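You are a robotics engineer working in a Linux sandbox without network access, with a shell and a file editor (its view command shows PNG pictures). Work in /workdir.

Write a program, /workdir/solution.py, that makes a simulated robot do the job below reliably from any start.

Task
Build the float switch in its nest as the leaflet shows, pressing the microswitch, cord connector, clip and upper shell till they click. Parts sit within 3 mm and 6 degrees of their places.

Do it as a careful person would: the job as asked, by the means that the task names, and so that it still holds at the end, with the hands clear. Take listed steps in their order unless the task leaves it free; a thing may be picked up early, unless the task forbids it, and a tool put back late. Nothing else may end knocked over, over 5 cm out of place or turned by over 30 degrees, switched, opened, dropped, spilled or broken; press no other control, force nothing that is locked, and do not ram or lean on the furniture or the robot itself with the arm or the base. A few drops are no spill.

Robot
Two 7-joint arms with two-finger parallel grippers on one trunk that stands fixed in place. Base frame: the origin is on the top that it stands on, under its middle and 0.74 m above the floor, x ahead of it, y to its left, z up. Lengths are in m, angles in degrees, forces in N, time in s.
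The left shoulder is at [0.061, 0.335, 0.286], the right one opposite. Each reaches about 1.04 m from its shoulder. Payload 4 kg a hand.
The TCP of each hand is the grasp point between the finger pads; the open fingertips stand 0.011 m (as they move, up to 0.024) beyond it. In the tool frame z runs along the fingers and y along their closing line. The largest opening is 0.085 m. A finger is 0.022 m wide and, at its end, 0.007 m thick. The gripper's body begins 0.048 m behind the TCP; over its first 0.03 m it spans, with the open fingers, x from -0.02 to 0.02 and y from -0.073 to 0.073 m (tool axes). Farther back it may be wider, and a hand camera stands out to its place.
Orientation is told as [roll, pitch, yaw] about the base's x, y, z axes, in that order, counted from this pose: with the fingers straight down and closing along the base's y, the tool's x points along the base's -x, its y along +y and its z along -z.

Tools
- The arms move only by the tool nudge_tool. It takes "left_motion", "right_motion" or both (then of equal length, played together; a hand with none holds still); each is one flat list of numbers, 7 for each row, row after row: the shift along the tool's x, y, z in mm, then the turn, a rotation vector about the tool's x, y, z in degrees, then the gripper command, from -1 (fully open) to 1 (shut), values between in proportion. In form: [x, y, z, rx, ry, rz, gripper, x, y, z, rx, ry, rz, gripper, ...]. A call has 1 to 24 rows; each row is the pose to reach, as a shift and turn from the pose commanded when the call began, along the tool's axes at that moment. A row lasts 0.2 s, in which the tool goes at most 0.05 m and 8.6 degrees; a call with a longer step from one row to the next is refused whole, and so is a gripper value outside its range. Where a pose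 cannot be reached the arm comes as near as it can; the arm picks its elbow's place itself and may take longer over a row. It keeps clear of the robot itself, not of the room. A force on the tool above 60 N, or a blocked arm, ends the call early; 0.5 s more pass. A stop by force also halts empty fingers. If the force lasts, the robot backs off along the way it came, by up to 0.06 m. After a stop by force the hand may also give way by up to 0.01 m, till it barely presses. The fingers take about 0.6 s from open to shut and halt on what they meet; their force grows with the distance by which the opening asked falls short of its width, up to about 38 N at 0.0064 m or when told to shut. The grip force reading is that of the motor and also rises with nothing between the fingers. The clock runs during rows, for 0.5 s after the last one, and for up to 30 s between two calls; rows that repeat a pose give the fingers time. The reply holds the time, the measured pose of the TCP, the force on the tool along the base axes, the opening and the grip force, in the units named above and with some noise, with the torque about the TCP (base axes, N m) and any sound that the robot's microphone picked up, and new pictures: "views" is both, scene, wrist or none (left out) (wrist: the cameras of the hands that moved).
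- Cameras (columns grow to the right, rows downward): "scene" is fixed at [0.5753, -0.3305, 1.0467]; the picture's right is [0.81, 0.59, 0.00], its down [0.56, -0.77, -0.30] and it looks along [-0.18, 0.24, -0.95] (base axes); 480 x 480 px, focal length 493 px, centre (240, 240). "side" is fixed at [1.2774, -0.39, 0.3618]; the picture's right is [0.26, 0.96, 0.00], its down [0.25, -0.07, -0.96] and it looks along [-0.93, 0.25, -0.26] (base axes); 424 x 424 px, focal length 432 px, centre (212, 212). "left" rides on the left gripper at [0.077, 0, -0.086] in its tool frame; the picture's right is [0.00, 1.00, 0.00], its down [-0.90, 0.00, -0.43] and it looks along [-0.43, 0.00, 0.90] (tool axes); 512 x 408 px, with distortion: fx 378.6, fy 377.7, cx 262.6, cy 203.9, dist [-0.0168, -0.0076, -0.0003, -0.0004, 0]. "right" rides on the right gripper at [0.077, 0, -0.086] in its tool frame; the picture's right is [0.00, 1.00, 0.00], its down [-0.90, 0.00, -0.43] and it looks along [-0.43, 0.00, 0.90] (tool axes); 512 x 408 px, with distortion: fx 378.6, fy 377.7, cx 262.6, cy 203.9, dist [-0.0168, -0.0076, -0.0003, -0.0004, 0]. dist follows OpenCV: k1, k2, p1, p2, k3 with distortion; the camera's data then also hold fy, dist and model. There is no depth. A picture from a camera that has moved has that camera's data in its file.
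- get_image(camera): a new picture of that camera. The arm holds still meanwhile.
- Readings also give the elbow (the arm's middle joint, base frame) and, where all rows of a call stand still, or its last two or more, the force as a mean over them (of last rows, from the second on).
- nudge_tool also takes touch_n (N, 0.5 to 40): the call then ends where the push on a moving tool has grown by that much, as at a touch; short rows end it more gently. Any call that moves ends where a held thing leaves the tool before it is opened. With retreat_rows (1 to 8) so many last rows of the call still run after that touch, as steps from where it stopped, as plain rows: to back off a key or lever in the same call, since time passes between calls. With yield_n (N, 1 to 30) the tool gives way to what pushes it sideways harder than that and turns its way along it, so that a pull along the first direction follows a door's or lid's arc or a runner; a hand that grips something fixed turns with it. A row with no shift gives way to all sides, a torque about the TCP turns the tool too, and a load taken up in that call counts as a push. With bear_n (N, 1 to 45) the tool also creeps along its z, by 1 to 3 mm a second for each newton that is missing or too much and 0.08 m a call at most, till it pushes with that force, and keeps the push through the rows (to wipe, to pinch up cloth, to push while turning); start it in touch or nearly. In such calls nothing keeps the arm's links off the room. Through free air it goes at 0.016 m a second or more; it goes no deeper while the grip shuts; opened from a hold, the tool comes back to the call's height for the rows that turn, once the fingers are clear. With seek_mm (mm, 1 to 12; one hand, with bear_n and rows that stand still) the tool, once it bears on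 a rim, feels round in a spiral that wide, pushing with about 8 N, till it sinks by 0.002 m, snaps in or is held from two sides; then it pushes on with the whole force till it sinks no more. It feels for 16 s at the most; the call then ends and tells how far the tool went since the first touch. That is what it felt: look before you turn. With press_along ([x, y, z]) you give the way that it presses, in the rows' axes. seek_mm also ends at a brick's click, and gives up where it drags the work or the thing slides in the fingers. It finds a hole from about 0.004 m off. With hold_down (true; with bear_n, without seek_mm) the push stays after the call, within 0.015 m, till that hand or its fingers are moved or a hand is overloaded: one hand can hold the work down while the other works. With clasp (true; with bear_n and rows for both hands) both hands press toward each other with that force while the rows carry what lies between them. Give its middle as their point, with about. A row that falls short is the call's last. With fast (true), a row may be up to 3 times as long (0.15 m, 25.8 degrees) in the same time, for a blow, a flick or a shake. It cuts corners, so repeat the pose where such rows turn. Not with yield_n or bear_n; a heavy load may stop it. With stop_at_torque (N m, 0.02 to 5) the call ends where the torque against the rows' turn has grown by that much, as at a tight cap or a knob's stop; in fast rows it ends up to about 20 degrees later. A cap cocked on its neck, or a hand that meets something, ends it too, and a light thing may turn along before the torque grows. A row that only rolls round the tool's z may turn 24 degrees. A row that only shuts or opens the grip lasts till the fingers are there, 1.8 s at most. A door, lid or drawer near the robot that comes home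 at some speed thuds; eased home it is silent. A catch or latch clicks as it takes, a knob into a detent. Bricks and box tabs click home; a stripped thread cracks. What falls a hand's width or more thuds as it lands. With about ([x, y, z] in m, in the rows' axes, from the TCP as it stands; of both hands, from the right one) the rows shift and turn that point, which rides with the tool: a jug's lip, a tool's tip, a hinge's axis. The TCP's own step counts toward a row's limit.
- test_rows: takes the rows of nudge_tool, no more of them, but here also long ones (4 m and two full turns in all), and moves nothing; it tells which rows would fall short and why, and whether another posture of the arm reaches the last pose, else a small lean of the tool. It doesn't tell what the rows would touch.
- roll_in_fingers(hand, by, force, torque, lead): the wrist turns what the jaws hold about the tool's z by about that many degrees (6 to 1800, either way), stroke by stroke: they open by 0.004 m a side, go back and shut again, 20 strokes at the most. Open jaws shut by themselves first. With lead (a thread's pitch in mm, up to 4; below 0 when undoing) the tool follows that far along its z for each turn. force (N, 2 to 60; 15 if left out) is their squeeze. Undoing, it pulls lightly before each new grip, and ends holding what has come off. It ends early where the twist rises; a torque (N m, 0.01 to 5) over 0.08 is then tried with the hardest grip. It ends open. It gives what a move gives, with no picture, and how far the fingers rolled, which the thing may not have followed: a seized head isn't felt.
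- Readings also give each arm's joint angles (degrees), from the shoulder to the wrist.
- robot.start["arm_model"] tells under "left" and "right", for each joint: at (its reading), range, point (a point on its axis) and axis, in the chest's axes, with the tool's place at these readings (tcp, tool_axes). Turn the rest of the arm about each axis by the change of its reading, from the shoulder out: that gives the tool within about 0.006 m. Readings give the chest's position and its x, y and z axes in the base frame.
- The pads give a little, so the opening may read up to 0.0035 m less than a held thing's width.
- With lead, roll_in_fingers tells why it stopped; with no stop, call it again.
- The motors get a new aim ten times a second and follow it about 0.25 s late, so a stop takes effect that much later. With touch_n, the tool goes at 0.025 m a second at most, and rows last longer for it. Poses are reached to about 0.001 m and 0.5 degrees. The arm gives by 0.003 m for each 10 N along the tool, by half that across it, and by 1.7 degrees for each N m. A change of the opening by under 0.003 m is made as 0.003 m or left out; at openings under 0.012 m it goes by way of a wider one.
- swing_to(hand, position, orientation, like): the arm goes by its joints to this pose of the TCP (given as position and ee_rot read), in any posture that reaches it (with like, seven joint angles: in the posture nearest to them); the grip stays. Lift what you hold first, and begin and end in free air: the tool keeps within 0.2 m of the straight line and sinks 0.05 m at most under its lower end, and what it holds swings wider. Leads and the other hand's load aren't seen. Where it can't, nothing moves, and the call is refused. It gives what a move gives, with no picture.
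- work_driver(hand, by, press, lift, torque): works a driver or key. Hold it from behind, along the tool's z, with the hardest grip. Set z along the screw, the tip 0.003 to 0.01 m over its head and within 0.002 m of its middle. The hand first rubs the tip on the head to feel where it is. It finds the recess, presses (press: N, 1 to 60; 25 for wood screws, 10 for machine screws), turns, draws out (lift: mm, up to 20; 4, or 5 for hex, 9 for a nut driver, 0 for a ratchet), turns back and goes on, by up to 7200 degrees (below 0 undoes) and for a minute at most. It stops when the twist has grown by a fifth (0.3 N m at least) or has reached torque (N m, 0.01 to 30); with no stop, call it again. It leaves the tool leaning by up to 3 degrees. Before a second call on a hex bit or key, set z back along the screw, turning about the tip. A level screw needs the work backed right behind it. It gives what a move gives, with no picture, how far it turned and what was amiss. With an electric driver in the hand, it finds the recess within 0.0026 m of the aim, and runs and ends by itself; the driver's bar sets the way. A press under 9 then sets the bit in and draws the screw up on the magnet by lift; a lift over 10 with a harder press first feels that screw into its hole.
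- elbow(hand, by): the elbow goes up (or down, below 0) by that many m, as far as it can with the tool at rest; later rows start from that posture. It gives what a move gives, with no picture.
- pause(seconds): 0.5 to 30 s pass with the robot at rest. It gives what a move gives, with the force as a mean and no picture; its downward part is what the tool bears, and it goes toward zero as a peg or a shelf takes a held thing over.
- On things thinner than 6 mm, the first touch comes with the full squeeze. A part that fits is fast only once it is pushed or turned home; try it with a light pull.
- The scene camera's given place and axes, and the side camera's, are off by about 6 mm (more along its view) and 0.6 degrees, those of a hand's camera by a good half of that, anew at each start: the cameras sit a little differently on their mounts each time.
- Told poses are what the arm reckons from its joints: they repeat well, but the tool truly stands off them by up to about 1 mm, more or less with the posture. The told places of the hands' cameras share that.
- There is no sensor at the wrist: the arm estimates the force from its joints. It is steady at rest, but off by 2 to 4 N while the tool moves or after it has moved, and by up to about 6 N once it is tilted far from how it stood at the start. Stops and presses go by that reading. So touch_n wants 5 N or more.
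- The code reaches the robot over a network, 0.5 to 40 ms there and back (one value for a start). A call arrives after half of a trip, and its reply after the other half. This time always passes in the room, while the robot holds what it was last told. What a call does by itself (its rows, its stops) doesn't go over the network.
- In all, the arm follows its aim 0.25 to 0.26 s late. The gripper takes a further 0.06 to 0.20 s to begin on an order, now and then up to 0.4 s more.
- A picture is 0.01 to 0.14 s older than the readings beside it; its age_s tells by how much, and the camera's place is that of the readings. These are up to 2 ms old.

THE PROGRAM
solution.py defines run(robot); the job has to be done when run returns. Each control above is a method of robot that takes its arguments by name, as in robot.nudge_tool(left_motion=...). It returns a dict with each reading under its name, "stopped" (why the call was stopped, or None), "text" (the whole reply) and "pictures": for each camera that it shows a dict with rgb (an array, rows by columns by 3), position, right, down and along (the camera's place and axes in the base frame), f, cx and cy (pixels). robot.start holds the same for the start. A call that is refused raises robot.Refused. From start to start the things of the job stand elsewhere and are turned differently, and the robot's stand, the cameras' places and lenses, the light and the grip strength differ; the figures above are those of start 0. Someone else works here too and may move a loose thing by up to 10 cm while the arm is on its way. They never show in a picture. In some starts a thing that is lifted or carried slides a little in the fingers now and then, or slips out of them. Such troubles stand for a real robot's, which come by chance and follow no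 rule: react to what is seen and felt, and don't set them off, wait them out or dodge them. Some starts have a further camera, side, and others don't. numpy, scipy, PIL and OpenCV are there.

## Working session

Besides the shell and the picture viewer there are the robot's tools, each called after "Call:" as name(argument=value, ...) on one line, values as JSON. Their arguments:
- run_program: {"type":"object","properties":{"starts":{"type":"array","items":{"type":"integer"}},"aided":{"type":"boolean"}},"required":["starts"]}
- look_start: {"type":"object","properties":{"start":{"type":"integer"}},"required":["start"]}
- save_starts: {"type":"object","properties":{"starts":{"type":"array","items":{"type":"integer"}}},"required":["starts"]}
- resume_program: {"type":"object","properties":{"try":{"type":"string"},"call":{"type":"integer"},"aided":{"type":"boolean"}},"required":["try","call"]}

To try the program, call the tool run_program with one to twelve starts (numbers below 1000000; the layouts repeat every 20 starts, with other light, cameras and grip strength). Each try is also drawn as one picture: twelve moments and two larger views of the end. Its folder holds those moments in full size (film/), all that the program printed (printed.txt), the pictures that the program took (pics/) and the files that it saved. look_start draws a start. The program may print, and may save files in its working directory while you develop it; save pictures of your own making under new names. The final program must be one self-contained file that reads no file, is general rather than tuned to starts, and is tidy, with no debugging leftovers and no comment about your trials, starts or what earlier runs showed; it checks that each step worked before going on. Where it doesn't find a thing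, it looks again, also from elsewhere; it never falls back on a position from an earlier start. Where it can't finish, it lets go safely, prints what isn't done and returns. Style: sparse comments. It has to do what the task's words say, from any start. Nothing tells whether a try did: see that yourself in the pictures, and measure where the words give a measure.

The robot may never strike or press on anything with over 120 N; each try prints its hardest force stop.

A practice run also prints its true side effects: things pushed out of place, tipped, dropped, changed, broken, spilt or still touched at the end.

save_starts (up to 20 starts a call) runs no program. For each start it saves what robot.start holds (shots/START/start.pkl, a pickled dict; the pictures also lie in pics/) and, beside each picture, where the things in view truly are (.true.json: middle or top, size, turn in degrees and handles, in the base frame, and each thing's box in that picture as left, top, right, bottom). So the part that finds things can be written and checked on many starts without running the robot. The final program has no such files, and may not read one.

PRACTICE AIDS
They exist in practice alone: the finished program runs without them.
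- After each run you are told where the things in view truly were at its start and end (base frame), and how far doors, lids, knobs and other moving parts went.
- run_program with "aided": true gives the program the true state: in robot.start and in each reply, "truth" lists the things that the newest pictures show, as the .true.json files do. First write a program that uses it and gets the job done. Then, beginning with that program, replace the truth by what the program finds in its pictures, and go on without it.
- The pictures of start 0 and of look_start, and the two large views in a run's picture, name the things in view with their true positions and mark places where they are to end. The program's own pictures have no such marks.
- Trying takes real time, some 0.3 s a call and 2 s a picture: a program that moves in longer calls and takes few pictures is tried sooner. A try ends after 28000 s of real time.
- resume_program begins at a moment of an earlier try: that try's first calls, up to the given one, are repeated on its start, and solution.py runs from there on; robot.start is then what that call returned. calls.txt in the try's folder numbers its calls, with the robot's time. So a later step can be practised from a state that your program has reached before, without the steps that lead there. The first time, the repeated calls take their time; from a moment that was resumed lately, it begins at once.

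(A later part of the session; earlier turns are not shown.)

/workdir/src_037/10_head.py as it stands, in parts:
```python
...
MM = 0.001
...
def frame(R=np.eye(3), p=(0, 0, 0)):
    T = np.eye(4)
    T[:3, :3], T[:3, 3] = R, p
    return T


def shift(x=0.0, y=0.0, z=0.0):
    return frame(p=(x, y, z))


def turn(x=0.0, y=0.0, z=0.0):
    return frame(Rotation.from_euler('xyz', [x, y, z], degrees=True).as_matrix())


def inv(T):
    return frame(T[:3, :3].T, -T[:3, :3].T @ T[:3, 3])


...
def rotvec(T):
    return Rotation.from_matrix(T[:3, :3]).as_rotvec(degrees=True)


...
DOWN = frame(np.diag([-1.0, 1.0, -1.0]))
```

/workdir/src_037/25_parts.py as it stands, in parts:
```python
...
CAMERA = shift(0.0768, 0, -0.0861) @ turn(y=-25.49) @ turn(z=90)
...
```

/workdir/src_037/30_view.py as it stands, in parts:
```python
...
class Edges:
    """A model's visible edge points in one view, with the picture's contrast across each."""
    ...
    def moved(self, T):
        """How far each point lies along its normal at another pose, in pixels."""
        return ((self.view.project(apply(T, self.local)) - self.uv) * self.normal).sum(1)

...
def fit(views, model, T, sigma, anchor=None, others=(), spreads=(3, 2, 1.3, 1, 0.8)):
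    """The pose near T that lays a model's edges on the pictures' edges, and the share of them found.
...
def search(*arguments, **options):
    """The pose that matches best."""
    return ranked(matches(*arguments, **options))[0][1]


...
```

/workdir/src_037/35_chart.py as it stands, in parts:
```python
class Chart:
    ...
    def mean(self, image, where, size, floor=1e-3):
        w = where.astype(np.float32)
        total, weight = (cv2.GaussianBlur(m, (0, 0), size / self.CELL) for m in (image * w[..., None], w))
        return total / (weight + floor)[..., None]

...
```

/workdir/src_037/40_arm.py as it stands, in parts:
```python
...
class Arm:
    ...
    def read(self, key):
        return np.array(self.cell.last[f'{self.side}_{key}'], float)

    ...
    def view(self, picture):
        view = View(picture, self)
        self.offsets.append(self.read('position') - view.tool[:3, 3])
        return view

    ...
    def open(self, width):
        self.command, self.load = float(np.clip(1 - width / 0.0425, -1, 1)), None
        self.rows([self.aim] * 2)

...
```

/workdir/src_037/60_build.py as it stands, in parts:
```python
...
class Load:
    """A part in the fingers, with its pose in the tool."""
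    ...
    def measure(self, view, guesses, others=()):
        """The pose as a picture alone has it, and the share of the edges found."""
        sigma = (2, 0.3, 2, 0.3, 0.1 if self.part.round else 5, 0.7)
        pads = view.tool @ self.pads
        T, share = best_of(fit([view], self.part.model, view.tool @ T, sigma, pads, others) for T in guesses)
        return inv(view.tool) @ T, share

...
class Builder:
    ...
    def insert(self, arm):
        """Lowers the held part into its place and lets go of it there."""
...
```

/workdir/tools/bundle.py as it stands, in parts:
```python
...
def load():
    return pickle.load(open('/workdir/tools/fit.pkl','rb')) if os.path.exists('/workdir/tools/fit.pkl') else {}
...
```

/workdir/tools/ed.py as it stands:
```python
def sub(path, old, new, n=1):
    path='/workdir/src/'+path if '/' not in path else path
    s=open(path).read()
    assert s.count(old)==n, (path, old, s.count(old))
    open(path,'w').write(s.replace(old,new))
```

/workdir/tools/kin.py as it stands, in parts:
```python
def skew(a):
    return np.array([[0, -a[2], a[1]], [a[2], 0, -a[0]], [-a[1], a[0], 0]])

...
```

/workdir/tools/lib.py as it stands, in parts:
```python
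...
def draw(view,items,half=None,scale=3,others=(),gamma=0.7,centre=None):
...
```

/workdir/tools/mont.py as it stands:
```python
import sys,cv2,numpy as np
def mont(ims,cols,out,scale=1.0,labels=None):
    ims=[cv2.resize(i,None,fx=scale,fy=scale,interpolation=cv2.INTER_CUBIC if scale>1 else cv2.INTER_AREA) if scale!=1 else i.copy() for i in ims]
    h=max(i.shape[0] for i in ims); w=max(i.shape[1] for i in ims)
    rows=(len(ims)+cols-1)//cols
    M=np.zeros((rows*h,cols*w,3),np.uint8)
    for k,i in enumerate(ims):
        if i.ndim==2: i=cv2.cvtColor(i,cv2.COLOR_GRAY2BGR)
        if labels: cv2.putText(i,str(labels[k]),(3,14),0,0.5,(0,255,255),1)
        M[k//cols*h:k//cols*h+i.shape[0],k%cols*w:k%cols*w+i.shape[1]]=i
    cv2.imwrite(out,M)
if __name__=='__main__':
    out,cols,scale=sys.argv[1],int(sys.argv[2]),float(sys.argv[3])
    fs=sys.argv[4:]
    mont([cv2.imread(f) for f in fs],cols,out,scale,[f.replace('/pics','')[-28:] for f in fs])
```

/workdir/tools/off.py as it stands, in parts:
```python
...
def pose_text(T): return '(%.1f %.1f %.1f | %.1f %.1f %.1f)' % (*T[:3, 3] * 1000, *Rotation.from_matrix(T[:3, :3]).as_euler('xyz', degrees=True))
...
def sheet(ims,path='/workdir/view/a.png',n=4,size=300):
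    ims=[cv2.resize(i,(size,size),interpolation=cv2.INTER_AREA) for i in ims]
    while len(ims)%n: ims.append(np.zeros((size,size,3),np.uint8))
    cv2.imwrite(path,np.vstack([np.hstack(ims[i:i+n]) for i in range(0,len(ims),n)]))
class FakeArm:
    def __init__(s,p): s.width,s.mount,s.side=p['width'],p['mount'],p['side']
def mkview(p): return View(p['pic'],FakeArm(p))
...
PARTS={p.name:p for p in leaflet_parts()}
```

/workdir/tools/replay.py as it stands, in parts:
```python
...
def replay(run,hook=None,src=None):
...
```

```bash
cd /workdir && cat > tools/t_off.py <<'E'
exec(open('/workdir/tools/off.py').read())
for d in sorted(glob.glob('/workdir/runs/03[67]*')):
    start,log=pickle.load(open(d+'/log.pkl','rb'))
    out=[]
    for side in ('left','right'):
        last=start; O=[];OT=[]
        for k,a,o in log:
            if 'left_width' in o: last=o
            if k=='get_image' and a['camera']==side:
                p=o['pictures'][side]
                axes=np.array([p['right'],p['down'],p['along']],float).T
                told=frame(Rotation.from_matrix(axes).as_matrix(),p['position'])
                tool=told@inv(CAMERA)
                off=np.array(last[side+'_position'])-tool[:3,3]
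                O.append(off); OT.append(tool[:3,:3].T@off)
        if O: out.append('%s n%3d base %s sd %s f %.1f'%(side[0],len(O),(np.mean(O,0)*1000).round(1),(np.std(O,0)*1000).round(2),p['f']))
    print(d[-11:],' | '.join(out))
E
python3 tools/t_off.py
```

```text
036_start33 l n 33 base [-0.1 -0.1  0.1] sd [0.18 0.15 0.14] f 378.6 | r n 52 base [0.5 0.8 0.9] sd [0.14 0.18 0.15] f 378.6
036_start40 l n 16 base [-0.  -0.4  0.1] sd [0.18 0.07 0.16] f 378.6 | r n 75 base [-0.3  0.9  1.1] sd [0.14 0.15 0.17] f 378.6
036_start45 l n 83 base [0.2 0.2 0. ] sd [0.17 0.14 0.18] f 378.6 | r n 33 base [-0.6 -0.8  1. ] sd [0.17 0.14 0.19] f 378.6
036_start46 l n 10 base [ 0.4  0.1 -0.1] sd [0.14 0.04 0.14] f 378.6 | r n 84 base [-0.8 -0.2  0.8] sd [0.16 0.14 0.17] f 378.6
036_start48 l n 36 base [ 0.3 -0.2 -0. ] sd [0.18 0.18 0.17] f 378.6 | r n 53 base [-1.2 -0.4  1.2] sd [0.16 0.2  0.14] f 378.6
036_start49 l n 22 base [0.3 0.1 0.1] sd [0.16 0.12 0.12] f 378.6 | r n 69 base [-0.5 -0.7  0.8] sd [0.17 0.16 0.16] f 378.6
036_start50 l n 43 base [0.  0.1 0.1] sd [0.15 0.15 0.14] f 378.6 | r n 42 base [ 0.2 -1.   0.9] sd [0.14 0.15 0.13] f 378.6
036_start51 l n 57 base [0.3 0.  0. ] sd [0.13 0.19 0.17] f 378.6 | r n 33 base [-1.   0.   1.1] sd [0.14 0.17 0.19] f 378.6
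036_start52 l n 35 base [ 0.1  0.2 -0. ] sd [0.16 0.13 0.16] f 378.6 | r n 50 base [ 0.5 -0.8  0.8] sd [0.16 0.15 0.12] f 378.6
036_start53 l n 33 base [0.1 0.2 0.1] sd [0.15 0.1  0.13] f 378.6 | r n 52 base [-0.1 -1.   1. ] sd [0.16 0.14 0.15] f 378.6
036_start54 l n 35 base [0.1 0.3 0. ] sd [0.14 0.17 0.18] f 378.6 | r n 59 base [-0.6 -1.   1.1] sd [0.15 0.15 0.15] f 378.6
036_start55 l n 85 base [ 0.2 -0.1  0. ] sd [0.15 0.13 0.17] f 378.6 | r n 34 base [-1.1  0.3  1. ] sd [0.14 0.14 0.15] f 378.6
037_start57 l n 52 base [-0.1  0.1  0. ] sd [0.18 0.18 0.15] f 378.6 | r n 46 base [ 0.6 -0.9  1.1] sd [0.13 0.17 0.16] f 378.6
037_start58 l n 51 base [-0.3  0.2 -0. ] sd [0.18 0.16 0.17] f 378.6 | r n 36 base [ 1.  -0.5  1.1] sd [0.14 0.15 0.15] f 378.6
037_start59 l n 56 base [ 0.2 -0.3  0. ] sd [0.16 0.15 0.15] f 378.6 | r n 31 base [-0.8  0.3  1.2] sd [0.38 0.17 0.13] f 378.6
037_start60 l n 15 base [-0.   0.2  0.1] sd [0.13 0.17 0.07] f 378.6 | r n 71 base [ 0.1 -0.8  0.8] sd [0.16 0.16 0.15] f 378.6
037_start61 l n 24 base [-0.3  0.1  0.1] sd [0.12 0.13 0.11] f 378.6 | r n 58 base [ 0.9 -0.3  1. ] sd [0.16 0.17 0.15] f 378.6
037_start62 l n 68 base [ 0.1 -0.   0.1] sd [0.16 0.2  0.16] f 378.6 | r n 49 base [-2.4  0.4  4.5] sd [0.89 0.83 0.21] f 378.6
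037_start63 l n 68 base [0.  0.1 0.1] sd [0.16 0.15 0.16] f 378.6 | r n 13 base [-0.6 -1.   1.2] sd [0.19 0.13 0.12] f 378.6
037_start64 l n 21 base [-0.1 -0.2  0. ] sd [0.16 0.14 0.15] f 378.6 | r n 63 base [0.5 0.8 1. ] sd [0.16 0.17 0.15] f 378.6
037_start65 l n 66 base [-0.1 -0.2  0.1] sd [0.15 0.15 0.14] f 378.6 | r n 30 base [-0.4  1.1  1.1] sd [0.2  0.17 0.13] f 378.6
037_start66 l n 41 base [-0.2  0.1  0.1] sd [0.13 0.15 0.14] f 378.6 | r n 52 base [ 1.3 -0.1  1.2] sd [0.13 0.15 0.19] f 378.6
037_start67 l n 98 base [0.1 0.2 0. ] sd [0.15 0.15 0.17] f 378.6 | r n 30 base [-0.7 -0.6  0.8] sd [0.16 0.15 0.13] f 378.6
037_start68 l n 42 base [ 0.3 -0.1  0. ] sd [0.18 0.18 0.18] f 378.6 | r n 41 base [-0.9 -0.3  1.1] sd [0.23 0.17 0.16] f 378.6
```

```bash
cd /workdir && cat > tools/t_off2.py <<'E'
exec(open('/workdir/tools/off.py').read())
def rel(last,p,side):
    axes=np.array([p['right'],p['down'],p['along']],float).T
    told=frame(Rotation.from_matrix(axes).as_matrix(),p['position'])
    tcp=shift(*last[side+'_position'])@turn(*last[side+'_ee_rot'])@DOWN
    return inv(CAMERA)@inv(tcp)@told, np.array(last[side+'_position'])-(told@inv(CAMERA))[:3,3]
start,log=pickle.load(open(glob.glob('/workdir/runs/037_start62')[0]+'/log.pkl','rb'))
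print(pose_text(rel(start,start['pictures']['right'],'right')[0]), {k:v for k,v in start['pictures']['right'].items() if k!='rgb'})
last=start
for i,(k,a,o) in enumerate(log):
    if 'left_width' in o: last=o
    if k=='get_image' and a['camera']=='right':
        D,off=rel(last,o['pictures']['right'],'right')
        print(i,pose_text(D),(off*1000).round(1),last['right_ee_rot'],last['right_width'])
print()
for f in sorted(glob.glob('/workdir/shots/*/start.pkl'))+sorted(glob.glob('/workdir/runs/*/log.pkl')):
    s=pickle.load(open(f,'rb'))
    if isinstance(s,tuple): s=s[0]
    for side in ('left','right'):
        if side not in s['pictures']: continue
        D,off=rel(s,s['pictures'][side],side)
        if np.linalg.norm(off)>(0.0008 if side=='left' else 0.0022) or np.linalg.norm(rotvec(D))>0.3: print(f,side,pose_text(D),(off*1000).round(1))
E
python3 tools/t_off2.py
```

```text
(0.3 0.4 5.1 | -0.0 0.0 0.1) {'position': array([ 0.336, -0.206,  0.352]), 'right': array([0.002, 1.   , 0.002]), 'down': array([ 0.902, -0.003,  0.432]), 'along': array([ 0.432,  0.001, -0.902]), 'f': 378.6, 'cx': 262.6, 'cy': 203.9, 'fy': 377.7, 'dist': array([-0.017, -0.008, -0.   , -0.   ,  0.   ]), 'model': 'radial', 'age_s': 0.051}
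20 (0.9 -0.5 4.9 | 0.0 0.0 0.1) [-0.9  1.7  4.7] [0.1, -0.2, -92.0] 0.07
22 (1.0 -0.5 4.9 | 0.0 0.0 0.1) [-1.   1.7  4.7] [0.1, -0.2, -92.0] 0.0552
24 (1.0 -0.5 4.9 | 0.0 0.0 0.1) [-1.   1.7  4.7] [0.1, -0.2, -92.0] 0.04
26 (0.9 -0.5 4.9 | 0.0 0.0 0.1) [-0.9  1.7  4.7] [0.1, -0.2, -92.0] 0.0252
28 (1.0 -0.5 4.9 | 0.0 0.0 0.1) [-1.   1.7  4.7] [0.1, -0.2, -92.0] 0.0688
30 (0.7 -0.4 5.1 | 0.0 0.1 0.1) [-0.7  1.8  4.8] [0.1, -0.2, -92.0] 0.0688
33 (0.8 -0.1 4.9 | 0.0 -0.0 0.1) [-0.7  2.   4.5] [-0.1, 0.2, -91.5] 0.0524
35 (1.0 -0.5 4.8 | 0.1 0.0 0.1) [-0.9  1.6  4.6] [-0.1, 0.2, -91.5] 0.0524
37 (0.2 0.4 5.1 | -0.1 0.0 0.1) [-2.7 -0.1  4.4] [-0.2, 0.2, -0.7] 0.0524
39 (-0.1 0.3 5.3 | -0.0 0.0 0.0) [-2.9  0.1  4.4] [0.0, -3.7, -0.8] 0.0524
42 (0.1 0.2 5.3 | -0.0 0.0 0.0) [-2.8 -0.1  4.5] [0.0, -3.7, -0.8] 0.0524
45 (-0.1 0.2 5.2 | -0.1 0.0 0.1) [-2.8  0.2  4.3] [0.0, -3.7, -0.8] 0.06
48 (1.1 -0.4 4.8 | 0.0 -0.0 0.1) [-1.   1.7  4.6] [0.1, 0.1, -90.6] 0.06
50 (0.9 -0.6 5.1 | 0.1 0.1 0.1) [-0.9  1.6  4.9] [0.1, 0.1, -90.6] 0.06
89 (1.1 -0.1 5.2 | 0.0 -0.0 0.1) [-2.   1.2  4.8] [0.2, -0.2, -58.1] 0.024
91 (0.9 0.1 4.9 | 0.0 0.0 0.1) [-2.   1.4  4.3] [0.2, -0.2, -58.1] 0.024
94 (1.0 -0.2 5.2 | 0.0 0.0 0.1) [-1.9  1.2  4.7] [0.2, -0.2, -58.0] 0.024
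225 (0.7 -0.7 4.8 | 0.1 0.1 0.1) [-0.4  1.5  4.8] [-0.1, -0.2, -108.3] 0.024
229 (-0.5 0.3 5.3 | -0.1 -0.1 0.0) [-2.7 -0.4  4.5] [-0.1, 0.1, 21.1] 0.0732
231 (-0.3 0.4 5.3 | -0.0 -0.1 0.1) [-2.6 -0.4  4.6] [-0.1, 0.0, 20.6] 0.0732
234 (-0.2 0.4 5.4 | -0.0 -0.0 0.1) [-2.6 -0.7  4.7] [-0.2, 0.0, 20.6] 0.0572
236 (0.0 0.6 5.4 | -0.1 -0.1 0.1) [-2.8 -0.9  4.5] [-0.1, 0.1, 20.6] 0.0572
238 (0.2 0.4 5.5 | -0.1 -0.0 0.1) [-2.8 -0.   4.7] [-0.3, 0.2, 0.3] 0.0572
240 (0.5 0.4 5.3 | -0.0 -0.0 0.1) [-2.7 -0.3  4.6] [-0.3, 0.2, 0.3] 0.0572
243 (0.2 0.4 5.2 | -0.1 0.0 0.1) [-2.7 -0.2  4.5] [-0.4, 0.3, 0.3] 0.0572
245 (0.2 0.8 5.2 | -0.1 -0.0 0.1) [-3.  -0.   4.3] [-0.3, 0.2, 0.3] 0.0572
247 (0.1 0.4 5.2 | -0.1 -0.0 0.0) [-3.  -0.1  4.3] [0.0, -2.6, 0.3] 0.0572
250 (0.5 0.3 5.2 | -0.0 -0.0 0.1) [-2.8 -0.4  4.4] [0.0, -2.6, 0.3] 0.0572
252 (0.0 0.1 5.0 | -0.1 -0.0 0.1) [-2.6  0.1  4.3] [0.0, -2.6, 0.3] 0.0572
254 (0.1 0.2 5.2 | -0.1 0.0 0.1) [-3.  -0.1  4.3] [-0.2, -5.2, 0.3] 0.0572
257 (0.0 0.8 5.3 | -0.0 0.0 0.1) [-3.4 -0.   4.1] [-0.2, -5.1, 0.3] 0.0572
259 (0.0 0.2 5.1 | -0.0 0.0 0.1) [-2.8 -0.   4.3] [-0.2, -5.2, 0.3] 0.0572
261 (0.3 0.3 5.3 | -0.1 -0.0 0.1) [-3.2 -0.2  4.2] [-0.1, -7.6, 0.3] 0.0572
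264 (-0.1 0.1 5.5 | -0.1 0.0 0.1) [-3.2  0.2  4.4] [-0.1, -7.9, 0.2] 0.0572
266 (0.1 0.4 5.2 | -0.1 -0.0 0.1) [-3.2  0.   4. ] [-0.1, -7.8, 0.3] 0.0572
268 (-0.1 0.6 5.2 | -0.1 0.0 0.1) [-3.1  0.   4.1] [-0.2, -3.8, 0.3] 0.0572
271 (0.2 0.4 5.4 | -0.1 -0.0 0.1) [-3.2 -0.1  4.4] [-0.2, -3.8, 0.4] 0.0572
273 (0.2 0.2 5.3 | -0.1 -0.0 0.1) [-2.9 -0.1  4.4] [-0.2, -3.8, 0.4] 0.0572
275 (0.2 0.4 5.4 | -0.1 -0.0 0.1) [-3.3 -0.1  4.2] [0.1, -6.0, 0.3] 0.0572
278 (0.3 0.4 5.4 | -0.0 -0.0 0.1) [-3.2 -0.2  4.4] [0.1, -6.2, 0.3] 0.0572
280 (0.1 0.3 5.1 | -0.1 -0.0 0.1) [-3.1  0.1  4.1] [0.1, -6.0, 0.3] 0.0572
282 (0.5 0.2 5.4 | -0.1 0.0 0.1) [-2.8 -0.4  4.6] [-0.1, -2.4, 0.3] 0.0572
285 (0.1 0.5 5.3 | -0.1 0.0 0.1) [-3.  -0.   4.3] [-0.1, -2.4, 0.3] 0.0572
287 (0.1 0.4 5.1 | -0.1 -0.0 0.0) [-2.8 -0.1  4.3] [-0.3, -2.1, 0.3] 0.0572
289 (0.5 0.2 5.2 | -0.0 -0.0 0.1) [-2.8 -0.4  4.4] [0.0, -4.7, 0.3] 0.0572
293 (0.1 0.3 5.3 | -0.1 0.0 0.1) [-3.1 -0.2  4.3] [-0.1, -4.9, 0.2] 0.0572
297 (-0.0 0.2 5.2 | -0.1 0.0 0.1) [-2.6  0.   4.5] [-0.2, -0.8, 0.5] 0.0572
299 (0.1 0.4 5.0 | -0.0 0.0 0.0) [-2.7 -0.1  4.3] [-0.2, -0.8, 0.5] 0.0572
304 (0.2 0.8 5.5 | -0.1 -0.0 0.1) [-3.3 -0.2  4.5] [0.0, 0.0, 0.5] 0.0692

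/workdir/shots/1004/start.pkl left (0.1 -1.1 -0.1 | -0.1 -0.0 0.0) [ 0.9 -0.   0.3]
/workdir/shots/1095/start.pkl left (0.0 -0.2 1.2 | -0.1 0.1 0.1) [-0.4 -0.1  1.1]Traceback (most recent call last):
  File "/workdir/tools/t_off2.py", line 20, in <module>
    if side not in s['pictures']: continue
                   ~^^^^^^^^^^^^
TypeError: list indices must be integers or slices, not str
```

```bash
cd /workdir && sed -n '/def draw/,$p' tools/lib.py | head -40; cat tools/replay.py | head -60; grep -h "^SLID" runs/03[0-7]*/notes.txt | wc -l
```

```text
def draw(view,items,half=None,scale=3,others=(),gamma=0.7,centre=None):
    im=(255*(view.rgb[...,::-1]/255)**gamma).astype(np.uint8)
    Es=[Edges(view,m,T,2,others=others,spacing=2.5) for m,T in items]
    uv=np.vstack([e.uv for e in Es])
    if not len(uv): return np.zeros((90,90,3),np.uint8)
    c=(uv.min(0)+uv.max(0))/2 if centre is None else np.array(centre)
    if half is None: half=int((uv.max(0)-uv.min(0)).max()/2+8)
    c=np.round(c).astype(int)
    hx,hy=(half,half) if np.isscalar(half) else half
    M=np.array([[scale,0,scale*(hx-c[0])],[0,scale,scale*(hy-c[1])]],float)
    out=cv2.warpAffine(im,M,(int(2*hx*scale),int(2*hy*scale)),flags=cv2.INTER_CUBIC)
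    for e,col in zip(Es,[(255,0,255),(0,255,255),(0,255,0),(255,255,0),(0,0,255),(255,0,0),(255,255,255),(0,128,255),(128,0,255)]):
        for p in e.uv@M[:,:2].T+M[:,2]: cv2.circle(out,tuple(np.round(p*8).astype(int)),7,col,-1,cv2.LINE_AA,3)
    return out
# replays a run's log through the run's own solution.py, offline; hook(ns) may patch it
import sys,pickle,glob,os,time
class Diverged(Exception): pass
def replay(run,hook=None,src=None):
    d=glob.glob('/workdir/runs/%s*'%run)[0]
    start,log=pickle.load(open(d+'/log.pkl','rb'))
    ns={}; code=src or open(d+'/solution.py').read()
    exec(compile(code,'sol','exec'),ns)
    ns['note']=lambda *a:None; ns['trace']=lambda *a:None
    ns.setdefault('pose_text',lambda T:''); ns.setdefault('truth_text',lambda *a:''); ns.setdefault('truth_world',lambda *a:''); ns['VERBOSE']=False
    class R:
        class Refused(Exception): pass
        def __init__(s): s.start=start; s.log=[]
        def __getattr__(s,k):
            def f(**a):
                if len(s.log)>=len(log) or log[len(s.log)][0]!=k: raise Diverged(len(s.log))
                s.log.append(log[len(s.log)]); return s.log[-1][2]
            return f
    if hook: hook(ns)
    r=R()
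    try: ns['Builder'](r).run()
    except Diverged as e: print('diverged at',e,'of',len(log))
    return ns
54
```

```bash
cd /workdir && cat > tools/t_slid.py <<'E'
# records every Load.follow call of a run for offline study
import sys,pickle,copy,glob
sys.path.insert(0,'/workdir/tools')
from replay import replay
import numpy as np
for run in sys.argv[1:]:
    rec=[]
    def hook(ns):
        old=ns['Load'].follow
        def f(self,view,others):
            r=view.arm.cell.robot
            item=dict(part=self.part.name,i=len(r.log)-1,pic=r.log[-1][2]['pictures'][view.arm.side],width=view.arm.width,mount=view.arm.mount,side=view.arm.side,
                      pose=self.pose.copy(),skew=self.skew.copy(),pads=self.pads.copy(),others=np.vstack(others),prev=r.log[-2][0],load=id(self))
            item['slid']=old(self,view,others); item['after']=self.pose.copy(); rec.append(item)
            return item['slid']
        ns['Load'].follow=f
    replay(run,hook)
    pickle.dump(rec,open('/workdir/view/follow_%s.pkl'%run,'wb')); print(run,len(rec))
E
ls runs/037_start67/; time python3 tools/t_slid.py 037_start67
```

```text
calls.txt
cases.pkl
film
film.png
log.pkl
notes.txt
pics
printed.txt
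solution.py
Trouble: the cord connector does not go in
The float switch is built.
037_start67 60
real	0m56.640s
user	1m27.439s
sys	0m0.363s
```

```bash
cd /workdir && cat > tools/t_slid2.py <<'E'
exec(open('/workdir/tools/off.py').read())
rec=[r for r in pickle.load(open('/workdir/view/follow_037_start67.pkl','rb')) if r['part']=='cord connector']
P=PARTS['cord connector']; ims=[]
ref=rec[0]['skew']@rec[0]['pose']
for k in (0,1,2,3,7):
    r=rec[k]; v=mkview(r); res=[]
    for dz in (-3,-2,-1,0,1,2,3):
      for a in (-4,0,4):
        G=ref@shift(0,0,dz*MM)@turn(y=a)
        T,s=fit([v],P.model,v.tool@G,(2,.3,2,.3,5,.7),v.tool@r['pads'],[r['others']])
        res.append((s,inv(v.tool)@T))
    res.sort(key=lambda t:-t[0]); print(k,r['i'])
    seen=[]
    for s,T in res:
        D=inv(ref)@T
        if all(np.linalg.norm((D-E)[:3,3])>0.0006 for E in seen): seen.append(D); print('    %.2f'%s,pose_text(D))
    ims+=[draw(v,[(P.model,v.tool@T)],half=60,scale=4,others=[r['others']]) for T in (ref,res[0][1],r['skew']@r['after'])]
sheet(ims[:12],n=3,size=400)
E
python3 tools/t_slid2.py
```

```text
0 106
    0.71 (0.3 -0.0 0.3 | 0.0 -0.3 -0.0)
    0.64 (-0.9 0.0 -1.0 | -0.0 1.8 -0.1)
    0.60 (1.7 0.0 3.4 | -0.0 2.7 -0.1)
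    0.58 (-1.8 -0.0 -3.1 | -0.0 -1.1 0.0)
    0.58 (-1.7 -0.0 -1.4 | -0.0 5.6 -0.1)
    0.55 (-1.0 -0.0 -2.8 | 0.0 -2.7 -0.0)
    0.53 (1.0 0.0 2.9 | 0.0 3.0 -0.1)
    0.45 (0.1 0.0 2.0 | 0.0 2.7 0.0)
    0.29 (-0.4 0.0 -2.4 | -0.0 2.3 -0.1)
    0.28 (0.1 0.0 -1.8 | -0.0 5.0 -0.1)
1 108
    0.68 (0.2 -0.0 -1.2 | 0.0 -0.4 -0.1)
    0.56 (1.1 0.0 1.7 | -0.0 3.4 -0.1)
    0.53 (-0.5 -0.0 -0.7 | 0.0 4.4 0.1)
    0.52 (-1.5 0.0 -2.6 | -0.0 5.4 -0.1)
    0.50 (-1.1 0.0 -4.0 | -0.0 -2.2 -0.1)
    0.49 (0.4 0.0 1.0 | -0.0 3.3 -0.0)
    0.45 (1.7 -0.0 0.2 | -0.0 -4.8 -0.0)
    0.44 (-0.3 0.0 0.1 | -0.0 -4.9 -0.1)
    0.29 (-0.2 0.0 1.4 | -0.0 -1.8 -0.1)
    0.28 (-0.1 0.0 2.8 | -0.0 2.1 -0.0)
    0.24 (0.3 -0.0 -3.2 | -0.0 3.7 0.0)
2 110
    0.69 (0.1 -0.1 -1.2 | 0.0 0.2 0.3)
    0.63 (1.8 0.0 2.4 | -0.0 3.4 0.1)
    0.55 (0.1 0.0 0.4 | -0.0 5.7 0.2)
    0.48 (2.1 -0.0 0.7 | -0.0 -4.2 0.2)
    0.47 (-2.0 -0.1 -2.8 | 0.0 6.6 0.2)
    0.43 (-1.7 -0.1 -4.1 | 0.0 -0.5 0.2)
    0.40 (-0.5 0.0 2.4 | -0.0 8.2 0.2)
    0.37 (0.4 -0.0 1.0 | -0.0 0.3 0.1)
    0.35 (0.3 0.1 2.3 | 0.0 -3.6 0.1)
    0.32 (0.4 0.1 2.9 | -0.0 -1.5 0.0)
    0.26 (0.7 -0.1 -2.8 | 0.0 3.0 0.3)
3 113
    0.68 (1.6 0.0 2.4 | -0.0 4.3 0.1)
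    0.68 (-0.4 0.0 -1.4 | 0.0 1.3 0.0)
    0.57 (1.1 0.0 1.9 | -0.0 3.2 -0.1)
    0.47 (2.0 0.0 0.7 | 0.0 -3.8 0.1)
    0.46 (0.3 0.1 1.0 | 0.0 -5.5 0.1)
    0.44 (0.7 0.0 1.4 | -0.0 0.1 0.1)
    0.43 (-0.5 0.0 -3.7 | -0.0 -3.2 -0.1)
    0.41 (0.2 -0.0 -0.6 | -0.0 6.5 -0.0)
    0.37 (0.8 0.1 3.2 | -0.0 -2.3 0.1)
    0.36 (1.1 0.0 -2.5 | -0.0 2.7 0.0)
    0.34 (-0.2 0.1 2.5 | -0.0 2.2 0.0)
7 122
    0.68 (0.1 -0.1 -1.1 | -0.0 0.2 0.1)
    0.63 (1.8 0.0 2.2 | -0.0 2.7 -0.0)
    0.58 (1.1 0.0 1.6 | -0.0 4.3 0.1)
    0.50 (2.3 -0.0 0.8 | -0.0 -4.5 0.1)
    0.48 (-2.1 -0.1 -2.9 | 0.0 6.5 0.0)
    0.45 (-2.1 0.0 -4.4 | -0.0 0.1 -0.2)
    0.44 (0.1 -0.1 0.6 | -0.0 -5.9 -0.1)
    0.40 (-0.4 -0.1 0.1 | -0.0 -3.6 -0.1)
    0.38 (-0.3 -0.0 2.6 | -0.0 7.9 0.1)
    0.35 (0.4 0.0 2.5 | -0.0 -3.2 -0.1)
    0.35 (-0.4 0.0 3.4 | 0.0 6.4 0.1)
    0.33 (0.5 -0.0 3.7 | -0.0 0.1 0.0)
    0.24 (1.0 -0.1 -2.4 | 0.0 3.0 0.3)
```

View /workdir/view/a.png

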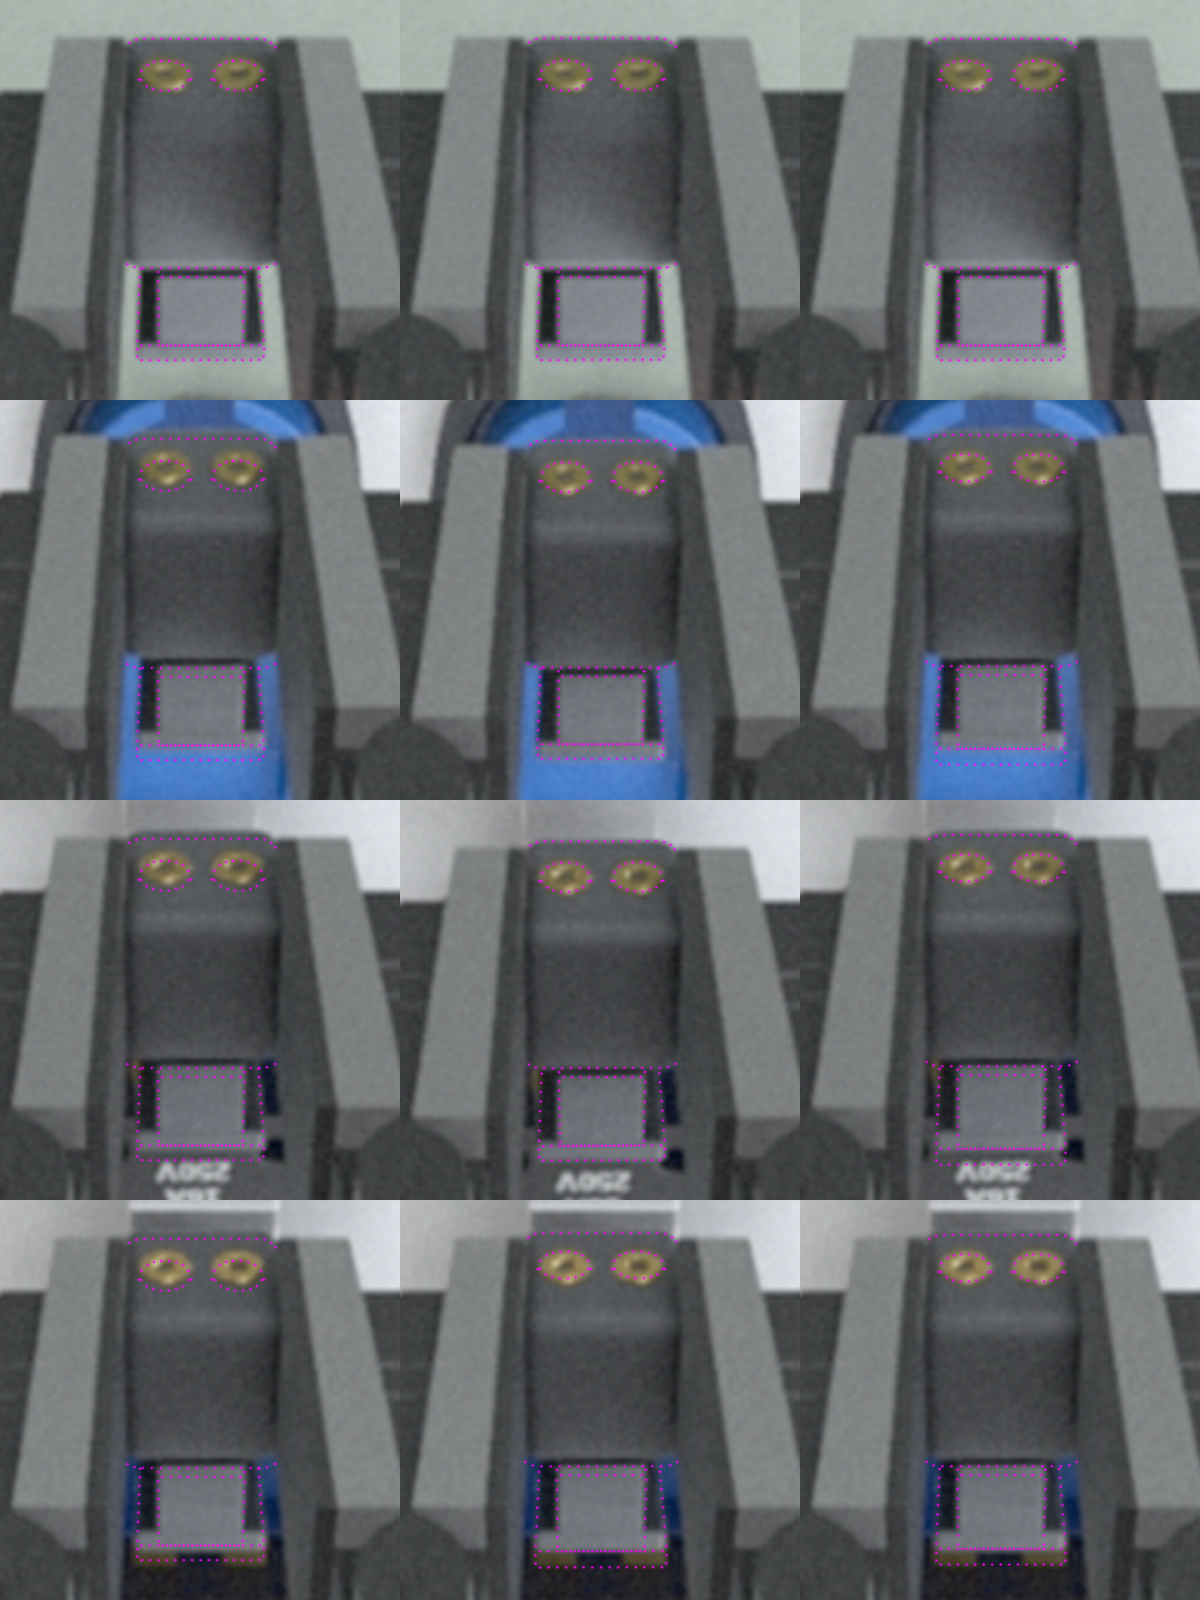

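```bash
cd /workdir && export OMP_NUM_THREADS=1 OPENBLAS_NUM_THREADS=1; ls runs | grep -E "^03[67]" | grep -v 037_start67 > /tmp/l.txt; (cat /tmp/l.txt | xargs -P 2 -n 1 python3 tools/t_slid.py > /tmp/slid.out 2>&1); grep -v "float switch" /tmp/slid.out | tail -40
```

```text
036_start33 32
036_start40 32
Trouble: the striker is not as it was seen
036_start46 32
036_start45 35
Trouble: the cord connector is not as it was seen
036_start48 33
036_start49 33
036_start50 32
036_start52 32
036_start51 32
036_start53 32
Trouble: the lower shell is not as it was seen
diverged at 234 of 277
036_start54 29
Trouble: the ball cage slipped out of the fingers
diverged at 143 of 298
037_start57 13
Trouble: the microswitch is not as it was seen
diverged at 233 of 371
036_start55 20
Trouble: the lower shell is not as it was seen
037_start58 35
037_start59 32
037_start60 32
037_start61 33
037_start63 32
Trouble: the cord connector is not as it was seen
Trouble: the upper shell does not go in
037_start62 60
Trouble: the ball cage is not as it was seen
037_start64 32
037_start65 32
Trouble: the lower shell is not as it was seen
037_start66 32
Trouble: the ball cage is not as it was seen
037_start68 32
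```

```bash
cd /workdir && python3 - <<'E'
exec(open('tools/ed.py').read())
sub('tools/off.py',"s.width,s.mount,s.side=p['width'],p['mount'],p['side']","s.width,s.mount,s.side,s.stray,s.cell=p['width'],p['mount'],p['side'],np.eye(4),None")
E
cat > tools/t_slid3.py <<'E'
exec(open('/workdir/tools/off.py').read())
def study(r):
    v=mkview(r); P=PARTS[r['part']]; others=[r['others']]
    L=Load.__new__(Load); L.part,L.pads,L.skew,L.pose=P,r['pads'],r['skew'],r['pose']
    was=L.skew@L.pose
    _,kept=fit([v],P.model,v.tool@was,(0.1,)*6,others=others,spreads=(1,1))
    swung=[v.tool@L.pads@turn(y=a)@inv(L.pads)@was for a in ([0] if P.round else range(-32,33,4))]
    guess=search(v,P.model,swung,0.008,others,level=False)
    G={'was':was,'search':inv(v.tool)@guess}
    for z in (1,2,3,4): G['z%d'%z]=shift(z=z*MM)@was
    for z in (1.5,3): G['z%.1f'%z]=shift(z=z*MM)@was
    out={}
    E=Edges(v,P.model,v.tool@was,0)
    for k,T in G.items():
        now,share=L.measure(v,[T],others)
        out[k]=(share,np.percentile(np.abs(np.r_[0,E.moved(v.tool@now)]),90),inv(was)@now)
    return kept,out
for f in sys.argv[1:]:
    rec=pickle.load(open(f,'rb'))
    res=[(r['part'],r['i'],r['prev'],r['slid'],*study(r)) for r in rec]
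    pickle.dump(res,open(f.replace('follow_','fres_'),'wb'))
E
export OMP_NUM_THREADS=1 OPENBLAS_NUM_THREADS=1; time (ls view/follow_*.pkl | xargs -P 2 -n 1 python3 tools/t_slid3.py)
```

```text
real	1m54.232s
user	3m36.570s
sys	0m4.805s
```

```bash
cd /workdir && cat > tools/t_slid4.py <<'E'
exec(open('/workdir/tools/off.py').read())
keys=sys.argv[1].split(',')
n=0
for f in sorted(glob.glob('view/fres_*.pkl')):
    for part,i,prev,slid,kept,out in pickle.load(open(f,'rb')):
        n+=1
        def dec(ks):
            k=max(ks,key=lambda k:out[k][0]); s,m,D=out[k]
            return (s>max(kept/0.75,0.3) and m>1.2),k,s,m,D
        a=dec(['was','search']); b=dec(keys)
        d=inv(a[4])@b[4]
        differs=np.linalg.norm(d[:3,3])>0.0005 or np.linalg.norm(rotvec(d))>1
        if a[0]!=b[0] or (a[0] and differs) or (not b[0] and b[2]>kept+0.13 and np.linalg.norm(b[4][:3,3])>0.0008):
            print(f[10:-4],part[:9],i,prev[:5],'kept %.2f'%kept,'| old',a[0]*1,'%.2f %.1f'%a[2:4],pose_text(a[4]),'| new',b[0]*1,b[1],'%.2f %.1f'%b[2:4],pose_text(b[4]) if differs else '=')
print(n)
E
python3 tools/t_slid4.py was,search,z1,z2,z3
```

```text
036_start33 steel bal 169 nudge kept 0.34 | old 0 0.49 0.9 (1.3 -0.0 -1.5 | -0.0 0.0 -0.0) | new 0 was 0.49 0.9 =
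036_start52 striker 148 swing kept 0.62 | old 0 0.76 0.7 (-0.8 -0.1 1.1 | 0.0 0.9 0.0) | new 0 was 0.76 0.7 =
037_start62 microswit 68 nudge kept 0.53 | old 0 0.68 0.7 (-1.1 -0.2 1.8 | -0.0 -1.4 0.1) | new 0 was 0.68 0.7 =
037_start63 upper she 222 swing kept 0.64 | old 0 0.81 1.2 (0.5 -0.2 -0.7 | 0.0 -0.5 -0.4) | new 0 z1 0.81 1.2 =
037_start65 cord conn 95 swing kept 0.41 | old 1 0.73 4.1 (0.2 -0.1 -1.9 | -0.0 -1.8 0.1) | new 1 z2 0.75 4.2 (-0.2 -0.1 -2.3 | -0.0 -1.2 0.1)
037_start65 striker 191 nudge kept 0.59 | old 0 0.76 1.3 (-0.6 -0.0 -0.1 | -0.0 2.9 -0.1) | new 0 z1 0.77 1.8 (-1.2 -0.0 -0.8 | -0.0 3.5 -0.1)
037_start67 microswit 77 swing kept 0.64 | old 0 0.79 1.2 (1.1 -0.0 -1.3 | -0.0 -2.8 -0.0) | new 0 search 0.79 1.2 =
037_start67 microswit 79 nudge kept 0.57 | old 0 0.74 1.5 (0.9 0.0 -0.9 | -0.0 -3.3 0.0) | new 0 z1 0.74 1.5 =
037_start67 cord conn 108 swing kept 0.33 | old 1 0.55 1.7 (0.8 -0.0 1.3 | -0.0 3.3 -0.1) | new 1 z1 0.68 3.3 (0.4 -0.0 -1.1 | -0.0 -0.4 -0.1)
037_start67 cord conn 120 nudge kept 0.56 | old 0 0.70 0.8 (0.9 0.0 1.3 | -0.0 0.8 0.1) | new 0 was 0.70 0.8 =
037_start67 cord conn 124 nudge kept 0.54 | old 0 0.65 3.4 (-0.6 -0.0 -2.2 | -0.0 -1.8 0.2) | new 0 z1 0.69 3.9 (-0.5 -0.1 -2.4 | -0.0 -2.8 0.1)
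037_start67 cord conn 129 nudge kept 0.47 | old 0 0.60 1.5 (1.8 -0.0 1.3 | -0.0 -2.3 0.1) | new 1 z2 0.62 3.7 (-0.0 -0.0 -1.9 | -0.0 -2.5 0.2)
037_start67 cord conn 138 nudge kept 0.51 | old 0 0.61 0.8 (1.0 0.0 1.3 | 0.0 0.2 -0.0) | new 0 z2 0.65 3.8 (-0.7 0.1 -2.6 | 0.0 -2.2 -0.1)
037_start67 cord conn 141 nudge kept 0.50 | old 0 0.62 0.9 (1.0 0.0 1.4 | -0.0 0.8 0.0) | new 1 z1 0.69 3.6 (-0.7 -0.0 -2.4 | -0.0 -2.0 0.1)
037_start67 cord conn 143 nudge kept 0.47 | old 0 0.55 0.7 (0.9 0.0 1.0 | -0.0 -0.1 0.1) | new 0 z1 0.62 3.5 (-0.5 -0.0 -2.2 | -0.0 -2.1 0.2)
037_start67 cord conn 152 nudge kept 0.49 | old 0 0.63 0.8 (1.2 0.0 1.5 | 0.0 0.3 0.0) | new 1 z1 0.69 3.7 (-0.5 0.0 -2.3 | 0.0 -2.4 0.2)
037_start67 cord conn 155 nudge kept 0.49 | old 1 0.68 1.5 (0.7 -0.0 1.5 | -0.0 2.9 0.1) | new 1 z1 0.69 3.4 (-0.7 -0.0 -2.3 | -0.0 -1.7 0.1)
037_start67 striker 239 swing kept 0.46 | old 0 0.65 0.9 (-0.8 0.1 0.4 | -0.0 1.9 0.1) | new 0 was 0.65 0.9 =
037_start67 clip 318 nudge kept 0.34 | old 1 0.62 5.4 (0.2 -0.0 -2.2 | -0.0 -0.1 0.1) | new 1 z3 0.63 5.4 (-0.3 -0.1 -2.7 | -0.0 0.3 0.0)
037_start68 striker 150 swing kept 0.57 | old 0 0.88 1.1 (-0.8 0.0 0.9 | 0.0 1.7 -0.1) | new 0 was 0.88 1.1 =
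799
```

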